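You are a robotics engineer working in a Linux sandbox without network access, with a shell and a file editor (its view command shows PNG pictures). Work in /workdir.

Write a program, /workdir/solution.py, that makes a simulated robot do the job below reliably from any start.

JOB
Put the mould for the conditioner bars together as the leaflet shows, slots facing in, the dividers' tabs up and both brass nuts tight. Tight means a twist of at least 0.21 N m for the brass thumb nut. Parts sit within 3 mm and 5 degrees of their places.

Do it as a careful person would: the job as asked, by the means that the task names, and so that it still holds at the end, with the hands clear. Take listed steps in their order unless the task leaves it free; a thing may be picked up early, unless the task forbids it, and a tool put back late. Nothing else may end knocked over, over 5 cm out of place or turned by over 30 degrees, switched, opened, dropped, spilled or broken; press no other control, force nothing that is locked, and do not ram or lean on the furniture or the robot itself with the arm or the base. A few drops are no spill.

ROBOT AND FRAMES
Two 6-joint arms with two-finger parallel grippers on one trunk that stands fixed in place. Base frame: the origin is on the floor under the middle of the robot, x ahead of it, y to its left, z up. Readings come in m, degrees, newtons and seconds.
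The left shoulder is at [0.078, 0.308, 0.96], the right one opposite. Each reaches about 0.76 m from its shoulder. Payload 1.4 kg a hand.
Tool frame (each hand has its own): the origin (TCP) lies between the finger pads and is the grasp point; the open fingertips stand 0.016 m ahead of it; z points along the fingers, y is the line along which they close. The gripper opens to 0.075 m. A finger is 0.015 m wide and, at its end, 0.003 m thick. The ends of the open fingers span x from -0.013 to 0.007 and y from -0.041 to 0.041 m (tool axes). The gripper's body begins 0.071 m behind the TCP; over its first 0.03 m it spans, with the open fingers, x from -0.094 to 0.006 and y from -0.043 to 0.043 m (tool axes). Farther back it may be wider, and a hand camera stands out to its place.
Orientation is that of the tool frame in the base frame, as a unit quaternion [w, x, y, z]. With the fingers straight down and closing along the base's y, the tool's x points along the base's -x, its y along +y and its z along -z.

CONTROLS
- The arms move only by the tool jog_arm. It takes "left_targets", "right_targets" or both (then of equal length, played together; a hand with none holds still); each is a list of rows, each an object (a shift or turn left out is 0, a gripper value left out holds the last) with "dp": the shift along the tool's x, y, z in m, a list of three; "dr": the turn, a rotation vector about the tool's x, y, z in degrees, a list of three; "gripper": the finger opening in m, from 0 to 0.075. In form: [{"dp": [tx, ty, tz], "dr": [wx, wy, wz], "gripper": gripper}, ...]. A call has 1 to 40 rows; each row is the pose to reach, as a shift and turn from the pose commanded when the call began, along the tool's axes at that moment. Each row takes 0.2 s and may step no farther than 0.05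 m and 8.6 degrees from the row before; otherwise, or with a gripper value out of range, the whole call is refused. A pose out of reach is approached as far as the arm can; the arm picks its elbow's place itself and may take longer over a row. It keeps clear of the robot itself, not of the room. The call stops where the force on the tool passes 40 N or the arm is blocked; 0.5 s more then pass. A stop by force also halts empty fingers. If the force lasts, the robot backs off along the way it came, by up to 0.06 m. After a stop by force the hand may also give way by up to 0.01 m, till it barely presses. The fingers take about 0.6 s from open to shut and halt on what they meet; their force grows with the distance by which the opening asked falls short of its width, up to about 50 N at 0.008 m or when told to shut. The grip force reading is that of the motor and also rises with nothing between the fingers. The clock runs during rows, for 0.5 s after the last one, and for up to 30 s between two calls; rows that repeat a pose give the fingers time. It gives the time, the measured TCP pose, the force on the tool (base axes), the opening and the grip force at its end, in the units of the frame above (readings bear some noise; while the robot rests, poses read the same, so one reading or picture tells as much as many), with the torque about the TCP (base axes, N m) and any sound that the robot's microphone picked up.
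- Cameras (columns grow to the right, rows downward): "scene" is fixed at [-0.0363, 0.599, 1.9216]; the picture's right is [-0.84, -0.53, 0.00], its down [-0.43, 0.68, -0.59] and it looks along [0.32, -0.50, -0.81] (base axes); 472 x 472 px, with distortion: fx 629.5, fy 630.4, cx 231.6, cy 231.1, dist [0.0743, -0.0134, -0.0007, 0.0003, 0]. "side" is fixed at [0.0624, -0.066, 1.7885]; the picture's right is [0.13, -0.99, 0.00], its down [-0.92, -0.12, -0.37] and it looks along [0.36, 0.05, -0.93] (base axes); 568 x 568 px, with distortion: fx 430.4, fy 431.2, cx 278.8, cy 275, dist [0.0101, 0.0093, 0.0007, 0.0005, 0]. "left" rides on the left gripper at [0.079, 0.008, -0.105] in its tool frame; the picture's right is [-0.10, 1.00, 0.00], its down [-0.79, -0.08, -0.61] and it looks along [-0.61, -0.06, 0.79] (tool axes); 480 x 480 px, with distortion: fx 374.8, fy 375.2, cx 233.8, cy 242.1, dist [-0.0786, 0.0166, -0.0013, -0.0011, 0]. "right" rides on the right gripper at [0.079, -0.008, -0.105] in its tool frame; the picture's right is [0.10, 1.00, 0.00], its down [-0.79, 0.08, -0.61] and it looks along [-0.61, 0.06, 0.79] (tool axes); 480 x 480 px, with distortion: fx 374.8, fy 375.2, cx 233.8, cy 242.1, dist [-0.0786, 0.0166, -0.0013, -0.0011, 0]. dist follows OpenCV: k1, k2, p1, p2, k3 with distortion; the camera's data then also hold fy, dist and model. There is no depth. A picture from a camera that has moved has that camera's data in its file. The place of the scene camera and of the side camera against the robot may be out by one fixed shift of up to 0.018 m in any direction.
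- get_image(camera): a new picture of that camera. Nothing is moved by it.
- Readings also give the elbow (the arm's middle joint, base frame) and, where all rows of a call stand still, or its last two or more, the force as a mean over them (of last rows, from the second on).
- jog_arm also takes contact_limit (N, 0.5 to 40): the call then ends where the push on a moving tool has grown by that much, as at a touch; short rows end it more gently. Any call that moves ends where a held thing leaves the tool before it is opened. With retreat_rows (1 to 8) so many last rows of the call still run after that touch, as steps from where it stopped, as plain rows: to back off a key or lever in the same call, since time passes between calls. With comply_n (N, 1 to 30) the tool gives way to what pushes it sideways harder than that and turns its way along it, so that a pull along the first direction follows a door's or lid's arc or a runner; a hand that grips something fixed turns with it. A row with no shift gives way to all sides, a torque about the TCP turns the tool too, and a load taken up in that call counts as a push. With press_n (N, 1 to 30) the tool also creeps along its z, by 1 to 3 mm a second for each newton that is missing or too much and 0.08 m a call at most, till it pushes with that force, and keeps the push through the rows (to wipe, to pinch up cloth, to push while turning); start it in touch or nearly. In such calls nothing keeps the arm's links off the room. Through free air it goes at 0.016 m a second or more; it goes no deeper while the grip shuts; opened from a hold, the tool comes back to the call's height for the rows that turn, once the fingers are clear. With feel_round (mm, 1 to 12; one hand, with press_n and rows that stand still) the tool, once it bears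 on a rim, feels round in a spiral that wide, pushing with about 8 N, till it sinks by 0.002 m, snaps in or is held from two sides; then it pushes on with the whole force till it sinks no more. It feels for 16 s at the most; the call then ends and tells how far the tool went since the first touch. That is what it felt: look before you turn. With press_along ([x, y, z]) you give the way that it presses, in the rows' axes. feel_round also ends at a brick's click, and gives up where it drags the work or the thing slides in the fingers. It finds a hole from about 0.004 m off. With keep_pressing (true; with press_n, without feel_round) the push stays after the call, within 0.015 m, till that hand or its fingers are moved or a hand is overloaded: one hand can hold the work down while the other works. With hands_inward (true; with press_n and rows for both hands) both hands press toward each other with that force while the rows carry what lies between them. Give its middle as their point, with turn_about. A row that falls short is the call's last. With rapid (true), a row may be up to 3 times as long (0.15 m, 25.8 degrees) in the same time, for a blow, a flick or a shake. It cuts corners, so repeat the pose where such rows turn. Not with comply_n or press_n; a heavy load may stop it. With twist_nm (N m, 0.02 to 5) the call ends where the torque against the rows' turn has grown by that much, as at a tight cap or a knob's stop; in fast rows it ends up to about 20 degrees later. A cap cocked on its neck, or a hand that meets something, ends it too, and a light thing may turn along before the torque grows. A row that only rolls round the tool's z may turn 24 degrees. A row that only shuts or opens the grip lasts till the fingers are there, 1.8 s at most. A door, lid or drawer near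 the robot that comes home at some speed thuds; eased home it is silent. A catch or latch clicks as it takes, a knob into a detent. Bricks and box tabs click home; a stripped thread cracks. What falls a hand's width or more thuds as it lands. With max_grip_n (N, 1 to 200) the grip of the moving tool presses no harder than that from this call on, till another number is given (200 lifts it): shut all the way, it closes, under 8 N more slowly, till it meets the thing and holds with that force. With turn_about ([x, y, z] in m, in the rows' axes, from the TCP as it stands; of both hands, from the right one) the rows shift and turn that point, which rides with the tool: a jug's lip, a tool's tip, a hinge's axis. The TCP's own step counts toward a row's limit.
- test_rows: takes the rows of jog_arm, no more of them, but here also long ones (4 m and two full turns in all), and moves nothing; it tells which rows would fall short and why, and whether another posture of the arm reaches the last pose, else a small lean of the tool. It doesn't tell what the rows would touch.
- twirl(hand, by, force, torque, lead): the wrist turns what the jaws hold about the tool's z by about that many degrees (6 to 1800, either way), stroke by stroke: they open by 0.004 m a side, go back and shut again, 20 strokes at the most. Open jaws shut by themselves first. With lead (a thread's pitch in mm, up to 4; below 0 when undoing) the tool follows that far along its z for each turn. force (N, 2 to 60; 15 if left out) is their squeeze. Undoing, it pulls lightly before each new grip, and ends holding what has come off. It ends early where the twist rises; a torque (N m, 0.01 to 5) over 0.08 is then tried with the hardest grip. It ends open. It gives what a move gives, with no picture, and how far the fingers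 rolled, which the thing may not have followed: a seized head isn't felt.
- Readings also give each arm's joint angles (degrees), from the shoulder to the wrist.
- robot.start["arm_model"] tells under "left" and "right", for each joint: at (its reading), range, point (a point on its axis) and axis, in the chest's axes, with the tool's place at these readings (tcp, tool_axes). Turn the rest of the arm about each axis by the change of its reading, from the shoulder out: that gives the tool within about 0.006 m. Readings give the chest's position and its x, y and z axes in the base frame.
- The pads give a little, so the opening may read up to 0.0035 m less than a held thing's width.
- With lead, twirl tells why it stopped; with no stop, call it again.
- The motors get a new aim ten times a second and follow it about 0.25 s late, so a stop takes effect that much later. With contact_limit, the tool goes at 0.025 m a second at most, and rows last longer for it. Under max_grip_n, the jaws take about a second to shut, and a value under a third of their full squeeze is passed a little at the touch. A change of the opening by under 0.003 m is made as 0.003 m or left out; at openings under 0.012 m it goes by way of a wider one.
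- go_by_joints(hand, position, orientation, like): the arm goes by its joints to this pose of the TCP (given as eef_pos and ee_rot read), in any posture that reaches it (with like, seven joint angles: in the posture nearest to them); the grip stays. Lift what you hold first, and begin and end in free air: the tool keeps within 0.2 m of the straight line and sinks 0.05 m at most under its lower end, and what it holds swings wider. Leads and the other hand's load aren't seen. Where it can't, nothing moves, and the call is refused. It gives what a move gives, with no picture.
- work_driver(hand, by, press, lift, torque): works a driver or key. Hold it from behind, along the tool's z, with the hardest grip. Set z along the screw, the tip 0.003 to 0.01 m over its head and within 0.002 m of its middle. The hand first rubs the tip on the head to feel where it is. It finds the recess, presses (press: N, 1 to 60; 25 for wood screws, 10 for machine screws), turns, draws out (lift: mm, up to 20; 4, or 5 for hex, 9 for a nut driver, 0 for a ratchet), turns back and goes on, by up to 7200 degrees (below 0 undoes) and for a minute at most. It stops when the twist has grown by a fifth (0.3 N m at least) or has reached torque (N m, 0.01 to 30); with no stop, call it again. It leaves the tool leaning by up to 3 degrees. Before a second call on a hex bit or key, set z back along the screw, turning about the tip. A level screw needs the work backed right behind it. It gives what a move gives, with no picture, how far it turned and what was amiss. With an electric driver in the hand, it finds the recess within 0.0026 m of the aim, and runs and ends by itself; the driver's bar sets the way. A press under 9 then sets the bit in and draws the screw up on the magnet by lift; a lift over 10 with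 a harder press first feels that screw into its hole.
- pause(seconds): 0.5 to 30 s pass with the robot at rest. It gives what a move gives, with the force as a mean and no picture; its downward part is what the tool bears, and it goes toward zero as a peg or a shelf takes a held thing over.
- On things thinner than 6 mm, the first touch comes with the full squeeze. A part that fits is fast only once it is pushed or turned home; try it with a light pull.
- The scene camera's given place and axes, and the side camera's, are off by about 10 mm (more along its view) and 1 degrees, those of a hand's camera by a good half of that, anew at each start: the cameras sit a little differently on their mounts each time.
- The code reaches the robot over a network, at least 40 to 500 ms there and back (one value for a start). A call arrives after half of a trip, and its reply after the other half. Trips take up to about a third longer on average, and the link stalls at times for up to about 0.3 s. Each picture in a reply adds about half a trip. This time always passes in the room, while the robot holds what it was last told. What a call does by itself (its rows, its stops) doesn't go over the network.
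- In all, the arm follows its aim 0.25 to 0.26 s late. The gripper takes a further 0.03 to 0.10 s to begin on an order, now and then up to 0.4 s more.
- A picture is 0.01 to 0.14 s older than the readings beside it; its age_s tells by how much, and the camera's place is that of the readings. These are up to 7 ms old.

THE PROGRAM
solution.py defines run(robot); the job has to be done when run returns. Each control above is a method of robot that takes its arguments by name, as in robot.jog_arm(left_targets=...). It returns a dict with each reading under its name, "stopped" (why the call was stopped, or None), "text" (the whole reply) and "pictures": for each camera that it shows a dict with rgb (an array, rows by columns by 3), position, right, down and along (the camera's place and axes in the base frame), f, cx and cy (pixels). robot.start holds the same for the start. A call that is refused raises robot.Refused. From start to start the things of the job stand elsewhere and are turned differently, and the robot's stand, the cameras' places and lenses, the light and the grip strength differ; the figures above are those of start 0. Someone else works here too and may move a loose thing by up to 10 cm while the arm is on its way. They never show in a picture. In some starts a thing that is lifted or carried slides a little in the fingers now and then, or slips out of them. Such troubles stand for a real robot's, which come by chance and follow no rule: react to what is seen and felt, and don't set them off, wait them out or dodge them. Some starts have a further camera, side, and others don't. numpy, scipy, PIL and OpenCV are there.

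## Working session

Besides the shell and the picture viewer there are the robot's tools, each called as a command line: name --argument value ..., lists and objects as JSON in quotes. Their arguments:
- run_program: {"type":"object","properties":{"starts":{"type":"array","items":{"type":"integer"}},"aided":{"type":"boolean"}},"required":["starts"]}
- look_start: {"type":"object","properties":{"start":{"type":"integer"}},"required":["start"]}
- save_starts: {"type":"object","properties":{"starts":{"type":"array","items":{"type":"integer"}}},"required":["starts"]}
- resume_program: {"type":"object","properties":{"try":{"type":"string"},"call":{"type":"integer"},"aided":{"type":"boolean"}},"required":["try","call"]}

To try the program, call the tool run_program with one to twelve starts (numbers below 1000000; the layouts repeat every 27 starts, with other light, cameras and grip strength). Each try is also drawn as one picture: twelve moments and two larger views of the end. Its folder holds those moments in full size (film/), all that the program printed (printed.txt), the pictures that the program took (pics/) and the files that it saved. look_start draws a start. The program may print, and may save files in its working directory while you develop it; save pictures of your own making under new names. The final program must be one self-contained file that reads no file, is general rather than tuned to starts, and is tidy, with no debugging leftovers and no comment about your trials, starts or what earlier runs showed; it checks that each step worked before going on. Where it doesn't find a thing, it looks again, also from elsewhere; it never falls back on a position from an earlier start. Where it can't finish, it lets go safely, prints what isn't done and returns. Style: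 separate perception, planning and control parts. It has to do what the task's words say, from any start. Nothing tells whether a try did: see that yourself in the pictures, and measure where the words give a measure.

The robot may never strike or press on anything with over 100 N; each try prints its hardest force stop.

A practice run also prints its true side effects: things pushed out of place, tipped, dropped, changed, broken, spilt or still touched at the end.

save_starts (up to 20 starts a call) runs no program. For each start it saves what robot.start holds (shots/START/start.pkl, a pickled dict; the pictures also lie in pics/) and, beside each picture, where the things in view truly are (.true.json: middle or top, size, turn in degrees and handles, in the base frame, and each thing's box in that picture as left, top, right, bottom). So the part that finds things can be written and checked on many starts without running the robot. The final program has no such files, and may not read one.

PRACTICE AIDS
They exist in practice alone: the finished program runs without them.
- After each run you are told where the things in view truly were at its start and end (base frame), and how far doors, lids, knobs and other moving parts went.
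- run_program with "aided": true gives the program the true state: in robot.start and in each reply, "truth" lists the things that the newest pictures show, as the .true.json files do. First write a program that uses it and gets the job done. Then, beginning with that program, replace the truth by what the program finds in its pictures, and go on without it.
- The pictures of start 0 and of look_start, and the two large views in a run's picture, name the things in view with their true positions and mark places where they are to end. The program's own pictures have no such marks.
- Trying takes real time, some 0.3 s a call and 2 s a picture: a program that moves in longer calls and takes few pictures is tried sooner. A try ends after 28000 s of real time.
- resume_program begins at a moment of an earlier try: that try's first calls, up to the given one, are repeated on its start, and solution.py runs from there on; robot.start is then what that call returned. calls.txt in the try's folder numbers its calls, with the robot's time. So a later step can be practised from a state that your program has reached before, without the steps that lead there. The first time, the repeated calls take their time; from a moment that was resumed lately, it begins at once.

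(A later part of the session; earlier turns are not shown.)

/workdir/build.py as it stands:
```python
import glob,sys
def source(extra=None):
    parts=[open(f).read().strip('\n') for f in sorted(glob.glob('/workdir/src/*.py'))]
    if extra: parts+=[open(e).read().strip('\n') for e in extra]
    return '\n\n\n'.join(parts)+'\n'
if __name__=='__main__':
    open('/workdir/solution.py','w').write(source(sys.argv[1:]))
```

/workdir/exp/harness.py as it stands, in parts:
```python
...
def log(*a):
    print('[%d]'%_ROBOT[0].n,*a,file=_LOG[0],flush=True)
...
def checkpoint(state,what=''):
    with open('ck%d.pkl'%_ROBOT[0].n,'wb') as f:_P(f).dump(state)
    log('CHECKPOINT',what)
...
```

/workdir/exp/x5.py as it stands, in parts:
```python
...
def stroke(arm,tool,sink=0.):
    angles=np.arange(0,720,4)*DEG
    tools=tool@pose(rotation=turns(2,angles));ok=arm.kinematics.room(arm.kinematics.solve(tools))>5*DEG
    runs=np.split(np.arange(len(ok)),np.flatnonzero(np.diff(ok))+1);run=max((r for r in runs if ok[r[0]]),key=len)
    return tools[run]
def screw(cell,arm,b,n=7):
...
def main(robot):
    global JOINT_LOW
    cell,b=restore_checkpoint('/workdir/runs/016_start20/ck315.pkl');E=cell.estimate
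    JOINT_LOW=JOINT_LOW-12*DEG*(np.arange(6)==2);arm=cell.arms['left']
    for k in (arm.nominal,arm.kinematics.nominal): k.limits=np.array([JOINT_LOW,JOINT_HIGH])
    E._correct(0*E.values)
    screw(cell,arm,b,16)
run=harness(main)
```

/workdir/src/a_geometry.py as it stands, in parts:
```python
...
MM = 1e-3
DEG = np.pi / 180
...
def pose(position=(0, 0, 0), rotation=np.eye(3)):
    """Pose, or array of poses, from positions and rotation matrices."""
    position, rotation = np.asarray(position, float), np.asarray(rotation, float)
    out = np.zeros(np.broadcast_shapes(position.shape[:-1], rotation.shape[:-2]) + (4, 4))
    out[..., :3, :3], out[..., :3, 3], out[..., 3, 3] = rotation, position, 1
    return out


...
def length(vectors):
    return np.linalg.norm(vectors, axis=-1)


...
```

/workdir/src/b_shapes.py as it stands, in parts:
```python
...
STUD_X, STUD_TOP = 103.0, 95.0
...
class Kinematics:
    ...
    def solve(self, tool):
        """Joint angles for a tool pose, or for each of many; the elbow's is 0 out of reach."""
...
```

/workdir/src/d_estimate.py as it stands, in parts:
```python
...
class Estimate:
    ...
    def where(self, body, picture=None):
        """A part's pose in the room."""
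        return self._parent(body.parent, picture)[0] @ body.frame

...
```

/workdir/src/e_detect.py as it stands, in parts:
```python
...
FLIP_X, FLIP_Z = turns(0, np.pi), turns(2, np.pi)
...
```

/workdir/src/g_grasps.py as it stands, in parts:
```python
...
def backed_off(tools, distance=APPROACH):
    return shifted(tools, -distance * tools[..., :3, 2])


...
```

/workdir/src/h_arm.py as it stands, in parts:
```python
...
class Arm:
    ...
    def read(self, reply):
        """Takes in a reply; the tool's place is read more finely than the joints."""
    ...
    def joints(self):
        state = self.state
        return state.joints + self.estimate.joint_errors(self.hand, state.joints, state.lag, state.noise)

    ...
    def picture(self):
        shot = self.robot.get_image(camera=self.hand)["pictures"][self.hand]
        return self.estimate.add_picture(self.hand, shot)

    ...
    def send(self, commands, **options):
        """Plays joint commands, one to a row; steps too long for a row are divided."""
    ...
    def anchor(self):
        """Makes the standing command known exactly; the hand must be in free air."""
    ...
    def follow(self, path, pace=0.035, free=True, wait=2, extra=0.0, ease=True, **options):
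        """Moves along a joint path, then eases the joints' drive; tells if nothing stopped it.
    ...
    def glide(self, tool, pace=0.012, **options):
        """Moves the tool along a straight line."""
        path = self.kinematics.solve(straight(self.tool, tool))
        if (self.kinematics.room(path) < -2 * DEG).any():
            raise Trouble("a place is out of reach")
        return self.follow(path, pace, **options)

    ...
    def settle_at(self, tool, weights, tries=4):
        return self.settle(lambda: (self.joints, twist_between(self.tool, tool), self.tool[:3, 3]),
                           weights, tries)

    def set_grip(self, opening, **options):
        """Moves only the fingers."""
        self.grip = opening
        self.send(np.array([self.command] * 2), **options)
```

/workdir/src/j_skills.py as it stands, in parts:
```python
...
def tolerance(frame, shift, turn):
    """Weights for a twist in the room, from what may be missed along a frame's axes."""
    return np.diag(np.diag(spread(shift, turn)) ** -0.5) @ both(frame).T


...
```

```bash
cd /workdir && grep  "NUT\|STROKE\|REPLY" runs/017_start20/log.txt | cut -c1-420; grep -A12 "\[40[0-9]\] NUT" runs/017_start20/log.txt | cut -c1-200 | tail -12
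```

```text
[316] NUT [0.477, 0.08, 0.841] 57.0 0 z est 92.43691365304429
[319] STROKE 96 True [0.0, 0.02, 0.07] [-5.3, 2.1, -0.8] lag [ 0.26  1.86 -0.76 -0.01  0.67 -0.83] 571.1
[322] NUT [0.477, 0.08, 0.84] -34.0 0 z est 92.15188962103899
[325] STROKE 96 True [-0.07, -0.01, 0.07] [-5.6, 2.7, -0.1] lag [ 0.23  1.5  -0.14 -0.44  0.68 -0.92] 584.9
[328] NUT [0.477, 0.08, 0.84] -126.0 0 z est 91.79121721762436
[331] STROKE 96 True [0.04, 0.07, 0.06] [-5.3, 2.7, 0.9] lag [ 0.21  1.75 -0.58 -0.18  0.65 -0.92] 598.9
[334] NUT [0.477, 0.08, 0.84] 143.0 0 z est 91.62769124997975
[337] STROKE 96 True [-0.01, -0.02, 0.09] [-7.4, 3.5, 1.3] lag [ 0.24  1.59 -0.32 -0.33  0.67 -0.92] 612.9
[340] NUT [0.477, 0.08, 0.839] 51.0 0 z est 91.50123285443067
[343] STROKE 96 True [0.06, 0.08, 0.03] [-5.3, 2.8, 0.8] lag [ 0.29  2.57 -2.1   0.84  0.76 -1.13] 627.1
[346] NUT [0.477, 0.08, 0.839] -41.0 0 z est 91.06287042948522
[349] STROKE 96 True [0.03, 0.04, 0.05] [-4.2, 2.1, 1.8] lag [ 0.27  2.28 -1.49  0.8   0.56 -1.13] 640.1
[352] NUT [0.477, 0.08, 0.839] -133.0 0 z est 90.71445779252342
[355] STROKE 96 True [-0.05, -0.01, 0.02] [-6.1, 2.1, 0.3] lag [ 0.16  1.92 -0.75 -0.03  0.48 -0.93] 653.1
[358] NUT [0.477, 0.08, 0.838] 134.0 0 z est 90.47456042841763
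[361] STROKE 96 True [-0.01, 0.06, 0.07] [-5.8, 3.2, 0.9] lag [ 0.24  1.61 -0.27 -0.36  0.68 -1.03] 666.5
[364] NUT [0.477, 0.08, 0.838] 42.0 0 z est 90.30127016574838
[367] STROKE 100 True [-0.09, -0.06, 0.08] [-6.0, 2.3, 0.2] lag [ 0.22  1.6  -0.27 -0.34  0.57 -0.9 ] 681.3
[370] NUT [0.477, 0.08, 0.838] -53.0 0 z est 89.90738014201037
[373] STROKE 100 True [-0.03, -0.01, 0.07] [-4.8, 3.0, 0.9] lag [ 0.24  1.98 -0.97  0.33  0.46 -1.09] 696.5
[376] NUT [0.477, 0.08, 0.837] -145.0 0 z est 89.65538131644604
[379] STROKE 100 True [-0.07, -0.01, 0.09] [-5.6, 3.2, 0.1] lag [ 0.24  1.94 -0.8   0.26  0.47 -1.08] 711.5
[382] NUT [0.477, 0.08, 0.837] 125.0 0 z est 89.22135294277874
[385] STROKE 100 True [0.07, 0.05, 0.04] [1.1, -1.0, 4.5] lag [ 0.24  1.64 -0.24 -0.12  0.57 -0.89] 726.7
[388] NUT [0.477, 0.08, 0.837] 32.0 0 z est 88.77505092376782
[391] STROKE 100 True [0.05, 0.0, 0.01] [-4.6, 1.9, 1.5] lag [ 0.21  2.04 -1.03  0.13  0.48 -1.2 ] 740.3
[394] NUT [0.477, 0.08, 0.836] -62.0 0 z est 88.57614583975081
[397] STROKE 100 True [0.04, 0.08, 0.07] [-4.6, 1.8, 0.8] lag [ 0.21  2.16 -1.17  0.28  0.38 -1.19] 753.5
[400] NUT [0.477, 0.08, 0.836] -156.0 0 z est 88.10855675217222
[403] STROKE 104 True [0.0, 0.05, 0.05] [-2.9, 0.8, 2.0] lag [ 0.24  1.76 -0.45 -0.25  0.49 -1.14] 767.9
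[406] NUT [0.477, 0.08, 0.836] 105.0 0 z est 87.9458865575957
[409] STROKE 104 True [-0.01, 0.07, 0.06] [-5.0, 1.9, 1.4] lag [ 0.25  2.21 -1.35  0.32  0.49 -1.24] 781.3
[412] NUT [0.477, 0.08, 0.835] 4.0 0 z est 87.5871970505239
[406] CHECKPOINT 
[407]    follow l d [ -3.94 -19.69  36.58 -16.91  -0.31  95.88] miss [ 0.06  0.09 -0.13  0.05 -0.15 -0.04] [-0.1 -0.9 -0. ] [-0.1  0.1 -0.1] F [1.8, -0.5, -0.5] w 0.0456
[407] M back [-0.01, 0.01, 0.0]
[407]   settle [0.1 0.9 0. ] [ 0.1 -0.1  0.1] -> [0.1 0.9 0. ] [ 0.1 -0.1  0.1] 0.5
[408]   grip 0.0 -> 0.0269 12.9 moved [-0.2 -0.1 -0.1] [ 0.  0. -0.]
[409]    follow l d [  3.69  20.21 -35.8   15.55   0.15 -96.19] miss [ 0.19 -0.98  0.42  0.48  0.29  0.49] [-2.  -0.2  6.4] [ 0.2 -0.2  0.3] F [-5.0, 1.9, 1.4] w 0.0269
[409] STROKE 104 True [-0.01, 0.07, 0.06] [-5.0, 1.9, 1.4] lag [ 0.25  2.21 -1.35  0.32  0.49 -1.24] 781.3
[410]    follow l d [0. 0. 0. 0. 0. 0.] miss [-0.05 -0.03 -0.15  0.21 -0.08 -0.11] [-0.1  0.4  0.9] [-0.1  0.1 -0.1] F [-2.8, 0.9, 0.9] w 0.0269
[411]   grip 0.046 -> 0.0457 0.0 moved [ 0.3 -0.2 -0.1] [ 0.  -0.1 -0. ]
[412]   sight base True n206 e0.75 col0.90 con0.17 s0.6 shift [ 0.1 -0.3 -0.1] [-0. -0. -0.] est-true [ 0.9 -0.4 -1.3] yaw 0.2 tilt 0/0
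[412]   sight nut True n 94 e0.91 col0.94 con0.81 s0.4 shift [-0.   0.1 -0.4] [0.  0.  0.1] est-true [0.8 0.7 0.7] yaw 50.2 tilt 1/0
[412] NUT [0.477, 0.08, 0.835] 4.0 0 z est 87.5871970505239
```

```bash
cd /workdir && python - <<'EOF'
x=open('exp/x5.py').read()
x=x.replace("016_start20/ck315","017_start20/ck412").replace("    screw(cell,arm,b,16)\n","""    screw(cell,arm,b,5);h='left';k=arm.kinematics
    arm.follow(arm.joints[None],free=False,wait=0);arm.set_grip(.046);arm.glide(backed_off(arm.tool,.003),free=False);arm.anchor()
    tool=E.where(cell.base)@pose((STUD_X*MM,0,b.frame[2,3]+.021),FLIP_X);T=stroke(arm,tool);Q=k.solve(T)
    j=abs(Q[:,5]-arm.joints[5]).argmin();arm.follow(Q[:j+1][::-1],pace=.04);arm.settle_at(T[0],tolerance(T[0],(2,2,2),(3,3,20)),tries=2)
    arm.set_grip(0.,max_grip_n=200);checkpoint((cell,b),'hard')
    q0=arm.reading.copy();c0=arm.command.copy()
    for i in range(1,25):
        arm.send(np.array([c0-i*1*DEG*(np.arange(6)==5)]*3));arm.picture();t=min([t for t in _ROBOT[0].truth if 'nut' in t['name']],key=lambda t:length(t['centre']-E.where(b)[:3,3]))
        log('TIGHT',i,arm.reply[h+'_moment'],arm.reply[h+'_contact_force'],(arm.reading-q0)/DEG,t['yaw'],arm.reply['left_grip_force'])
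        if arm.reply[h+'_moment'][2]>.6: break
    arm.send(np.array([arm.reading]*3));log('M',arm.reply[h+'_moment']);arm.set_grip(.046);arm.picture()
""")
open('exp/x5.py','w').write(x)
EOF
python build.py exp/harness.py exp/x5.py; python -c "import solution"
```

```text
(no output)
```

resume_program --try "017_start20" --call 412 --aided true

```text
start 20: the program ran to its end; ended at 903 s after 88 calls; force stops 0; side effects: none; picture: runs/018_start20/film.png
truly, at the start (base frame, m): mould base middle [0.465, -0.021, 0.787], turned 83.0 degrees; slotted side middle [0.626, 0.385, 0.775], turned 95.0 degrees; end wall middle [0.563, -0.256, 0.771], turned -85.0 degrees; clamp bar middle [0.466, 0.398, 0.757], turned 70.0 degrees; slotted side middle [0.58, 0.366, 0.775], turned 98.0 degrees; end wall middle [0.569, -0.325, 0.771], turned -85.0 degrees; clamp bar middle [0.352, 0.297, 0.754], turned 143.0 degrees; pink divider middle [0.415, -0.229, 0.783], turned -85.0 degrees; pink divider middle [0.419, -0.278, 0.783], turned -85.0 degrees; pink divider middle [0.424, -0.328, 0.783], turned -85.0 degrees; pink divider middle [0.428, -0.378, 0.783], turned -85.0 degrees; pink divider middle [0.433, -0.428, 0.783], turned -85.0 degrees; brass thumb nut middle [0.357, 0.162, 0.752], turned -71.0 degrees; brass thumb nut middle [0.424, 0.173, 0.758], turned 24.0 degrees; parts board middle [0.509, 0.304, 0.744], turned -85.0 degrees; parts board middle [0.483, -0.323, 0.751], turned -85.0 degrees
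truly, at the end (base frame, m): mould base middle [0.465, -0.021, 0.787], turned 83.0 degrees; slotted side middle [0.429, -0.017, 0.787], turned 83.0 degrees; end wall middle [0.456, -0.096, 0.792], turned -97.0 degrees; clamp bar middle [0.477, 0.08, 0.815], turned 83.0 degrees; slotted side middle [0.501, -0.025, 0.787], turned -97.0 degrees; end wall middle [0.474, 0.054, 0.792], turned -97.0 degrees; clamp bar middle [0.352, 0.297, 0.754], turned 143.0 degrees; pink divider middle [0.462, -0.045, 0.804], turned -96.0 degrees; pink divider middle [0.459, -0.068, 0.804], turned -97.0 degrees; pink divider middle [0.47, 0.027, 0.804], turned -97.0 degrees; pink divider middle [0.467, 0.002, 0.804], turned -97.0 degrees; pink divider middle [0.465, -0.021, 0.804], turned -97.0 degrees; brass thumb nut middle [0.357, 0.162, 0.752], turned -71.0 degrees; brass thumb nut middle [0.477, 0.08, 0.835], turned -157.0 degrees; parts board middle [0.509, 0.305, 0.744], turned -85.0 degrees; parts board middle [0.483, -0.323, 0.751], turned -85.0 degrees
calls 500 sim 903 real 334 robot 332
```

```bash
cd /workdir && grep  "NUT\|STROKE\|REPLY\|TIGHT\| M \[" runs/018_start20/log.txt | cut -c1-480
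```

```text
[413] NUT [0.477, 0.08, 0.835] 4.0 0 z est 87.61603048225332
[416] STROKE 104 True [-0.03, 0.0, 0.05] [-4.8, 2.3, 0.3] lag [ 0.29  1.85 -0.65  0.01  0.68 -0.94] 796.3
[419] NUT [0.477, 0.08, 0.835] -93.0 0 z est 87.10788877201487
[422] STROKE 104 True [-0.03, 0.0, 0.18] [-4.7, 1.9, 1.8] lag [ 0.35  2.23 -1.29  0.64  0.49 -1.96] 811.5
[425] NUT [0.477, 0.08, 0.835] -143.0 0 z est 86.91091355847888
[428] STROKE 104 True [-0.06, -0.01, 0.17] [-6.2, 3.2, 1.6] lag [ 0.23  2.27 -1.23  0.6   0.2  -1.67] 827.9
[431] NUT [0.477, 0.08, 0.835] -144.0 0 z est 86.76802804140915
[434] STROKE 104 True [-0.01, 0.01, 0.24] [3.1, -1.6, 4.1] lag [ 0.27  1.39 -0.05  0.01  0.28 -1.76] 842.2
[437] NUT [0.477, 0.08, 0.835] -145.0 0 z est 86.89484248482688
[440] STROKE 104 True [-0.08, 0.0, 0.2] [-5.4, 1.8, 2.1] lag [ 0.29  1.74 -0.27 -0.09  0.38 -1.65] 857.2
[443] NUT [0.477, 0.08, 0.835] -146.0 0 z est 86.90445374984995
[451] TIGHT 1 [-0.05, -0.15, 0.09] [-0.6, 0.6, 1.1] [ 0.04 -0.01 -0.02 -0.01  0.02 -0.2 ] -146.0 53.7
[453] TIGHT 2 [0.01, -0.07, 0.14] [0.7, -0.6, -0.8] [ 0.01 -0.02 -0.03 -0.02  0.09 -0.4 ] -146.0 54.1
[455] TIGHT 3 [0.0, 0.04, 0.25] [-0.2, -0.5, -0.3] [-0.01 -0.01 -0.06 -0.06  0.1  -1.01] -146.0 53.2
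[457] TIGHT 4 [-0.02, 0.11, 0.18] [2.6, 0.9, 0.1] [ 0.03 -0.06  0.01 -0.21  0.09 -1.5 ] -147.0 53.1
[459] TIGHT 5 [-0.01, 0.29, 0.23] [0.5, -0.4, 0.1] [-0.08  0.02 -0.09 -0.2   0.1  -2.5 ] -147.0 53.3
[461] TIGHT 6 [0.0, 0.4, 0.2] [2.5, 0.9, -0.3] [-0.13  0.01 -0.07 -0.38  0.01 -3.5 ] -148.0 53.1
[463] TIGHT 7 [0.06, 0.48, 0.23] [3.1, -0.4, 0.1] [-0.15 -0.02 -0.01 -0.6   0.01 -4.5 ] -148.0 53.2
[465] TIGHT 8 [-0.03, 0.54, 0.18] [1.2, 0.1, -0.7] [-0.05 -0.01 -0.07 -0.57  0.12 -5.3 ] -148.0 52.6
[467] TIGHT 9 [-0.01, 0.31, 0.12] [2.9, -2.1, -0.6] [-0.2  -0.01 -0.07 -0.97 -0.   -7.31] -149.0 53.3
[469] TIGHT 10 [0.03, 0.36, 0.16] [1.9, -1.1, -0.3] [-0.14 -0.02 -0.07 -0.96  0.01 -7.81] -149.0 52.5
[471] TIGHT 11 [0.08, 0.4, 0.15] [4.0, -1.8, 0.1] [-0.15 -0.01 -0.09 -1.08  0.02 -8.6 ] -149.0 51.9
[473] TIGHT 12 [0.08, 0.43, 0.22] [3.5, -1.4, 0.1] [-0.15 -0.01 -0.09 -1.28  0.02 -9.6 ] -149.0 52.5
[475] TIGHT 13 [0.07, 0.45, 0.27] [4.5, -2.0, 0.9] [ -0.14  -0.03  -0.07  -1.41   0.02 -10.2 ] -149.0 52.3
[477] TIGHT 14 [0.07, 0.54, 0.21] [3.4, -2.1, 0.0] [ -0.08  -0.08  -0.01  -1.52   0.1  -10.8 ] -150.0 52.1
[479] TIGHT 15 [0.06, 0.54, 0.23] [2.5, -0.4, 0.4] [ -0.07  -0.02  -0.07  -1.62   0.1  -11.8 ] -150.0 51.8
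[481] TIGHT 16 [0.06, 0.52, 0.24] [1.3, -1.0, -0.7] [ -0.15   0.02  -0.09  -1.7    0.02 -12.8 ] -151.0 52.0
[483] TIGHT 17 [0.08, 0.57, 0.27] [2.5, -1.8, 0.0] [ -0.14   0.02  -0.11  -1.82   0.02 -13.7 ] -151.0 52.7
[485] TIGHT 18 [0.09, 0.62, 0.28] [2.7, -0.3, 0.7] [ -0.14   0.01  -0.09  -1.99   0.02 -14.6 ] -152.0 52.3
[487] TIGHT 19 [0.1, 0.65, 0.25] [5.0, -1.9, -0.3] [ -0.17  -0.01  -0.05  -2.2    0.   -15.4 ] -153.0 52.4
[489] TIGHT 20 [0.13, 0.71, 0.3] [3.9, -1.9, -0.4] [ -0.1   -0.01  -0.08  -2.23   0.11 -16.29] -153.0 52.5
[491] TIGHT 21 [0.14, 0.66, 0.29] [1.4, -1.8, 0.9] [ -0.15   0.02  -0.1   -2.31   0.02 -17.3 ] -154.0 52.7
[493] TIGHT 22 [0.13, 0.71, 0.3] [3.2, -1.5, -0.2] [ -0.13   0.01  -0.11  -2.41   0.01 -18.1 ] -155.0 52.2
[495] TIGHT 23 [0.18, 0.7, 0.31] [4.1, -1.5, -0.6] [ -0.18   0.01  -0.1   -2.6   -0.01 -19.1 ] -156.0 52.6
[497] TIGHT 24 [0.21, 0.73, 0.27] [5.5, -3.0, -0.1] [ -0.16  -0.02  -0.09  -2.73  -0.01 -19.89] -157.0 53.0
[498] M [0.3, 0.76, -0.06]
```

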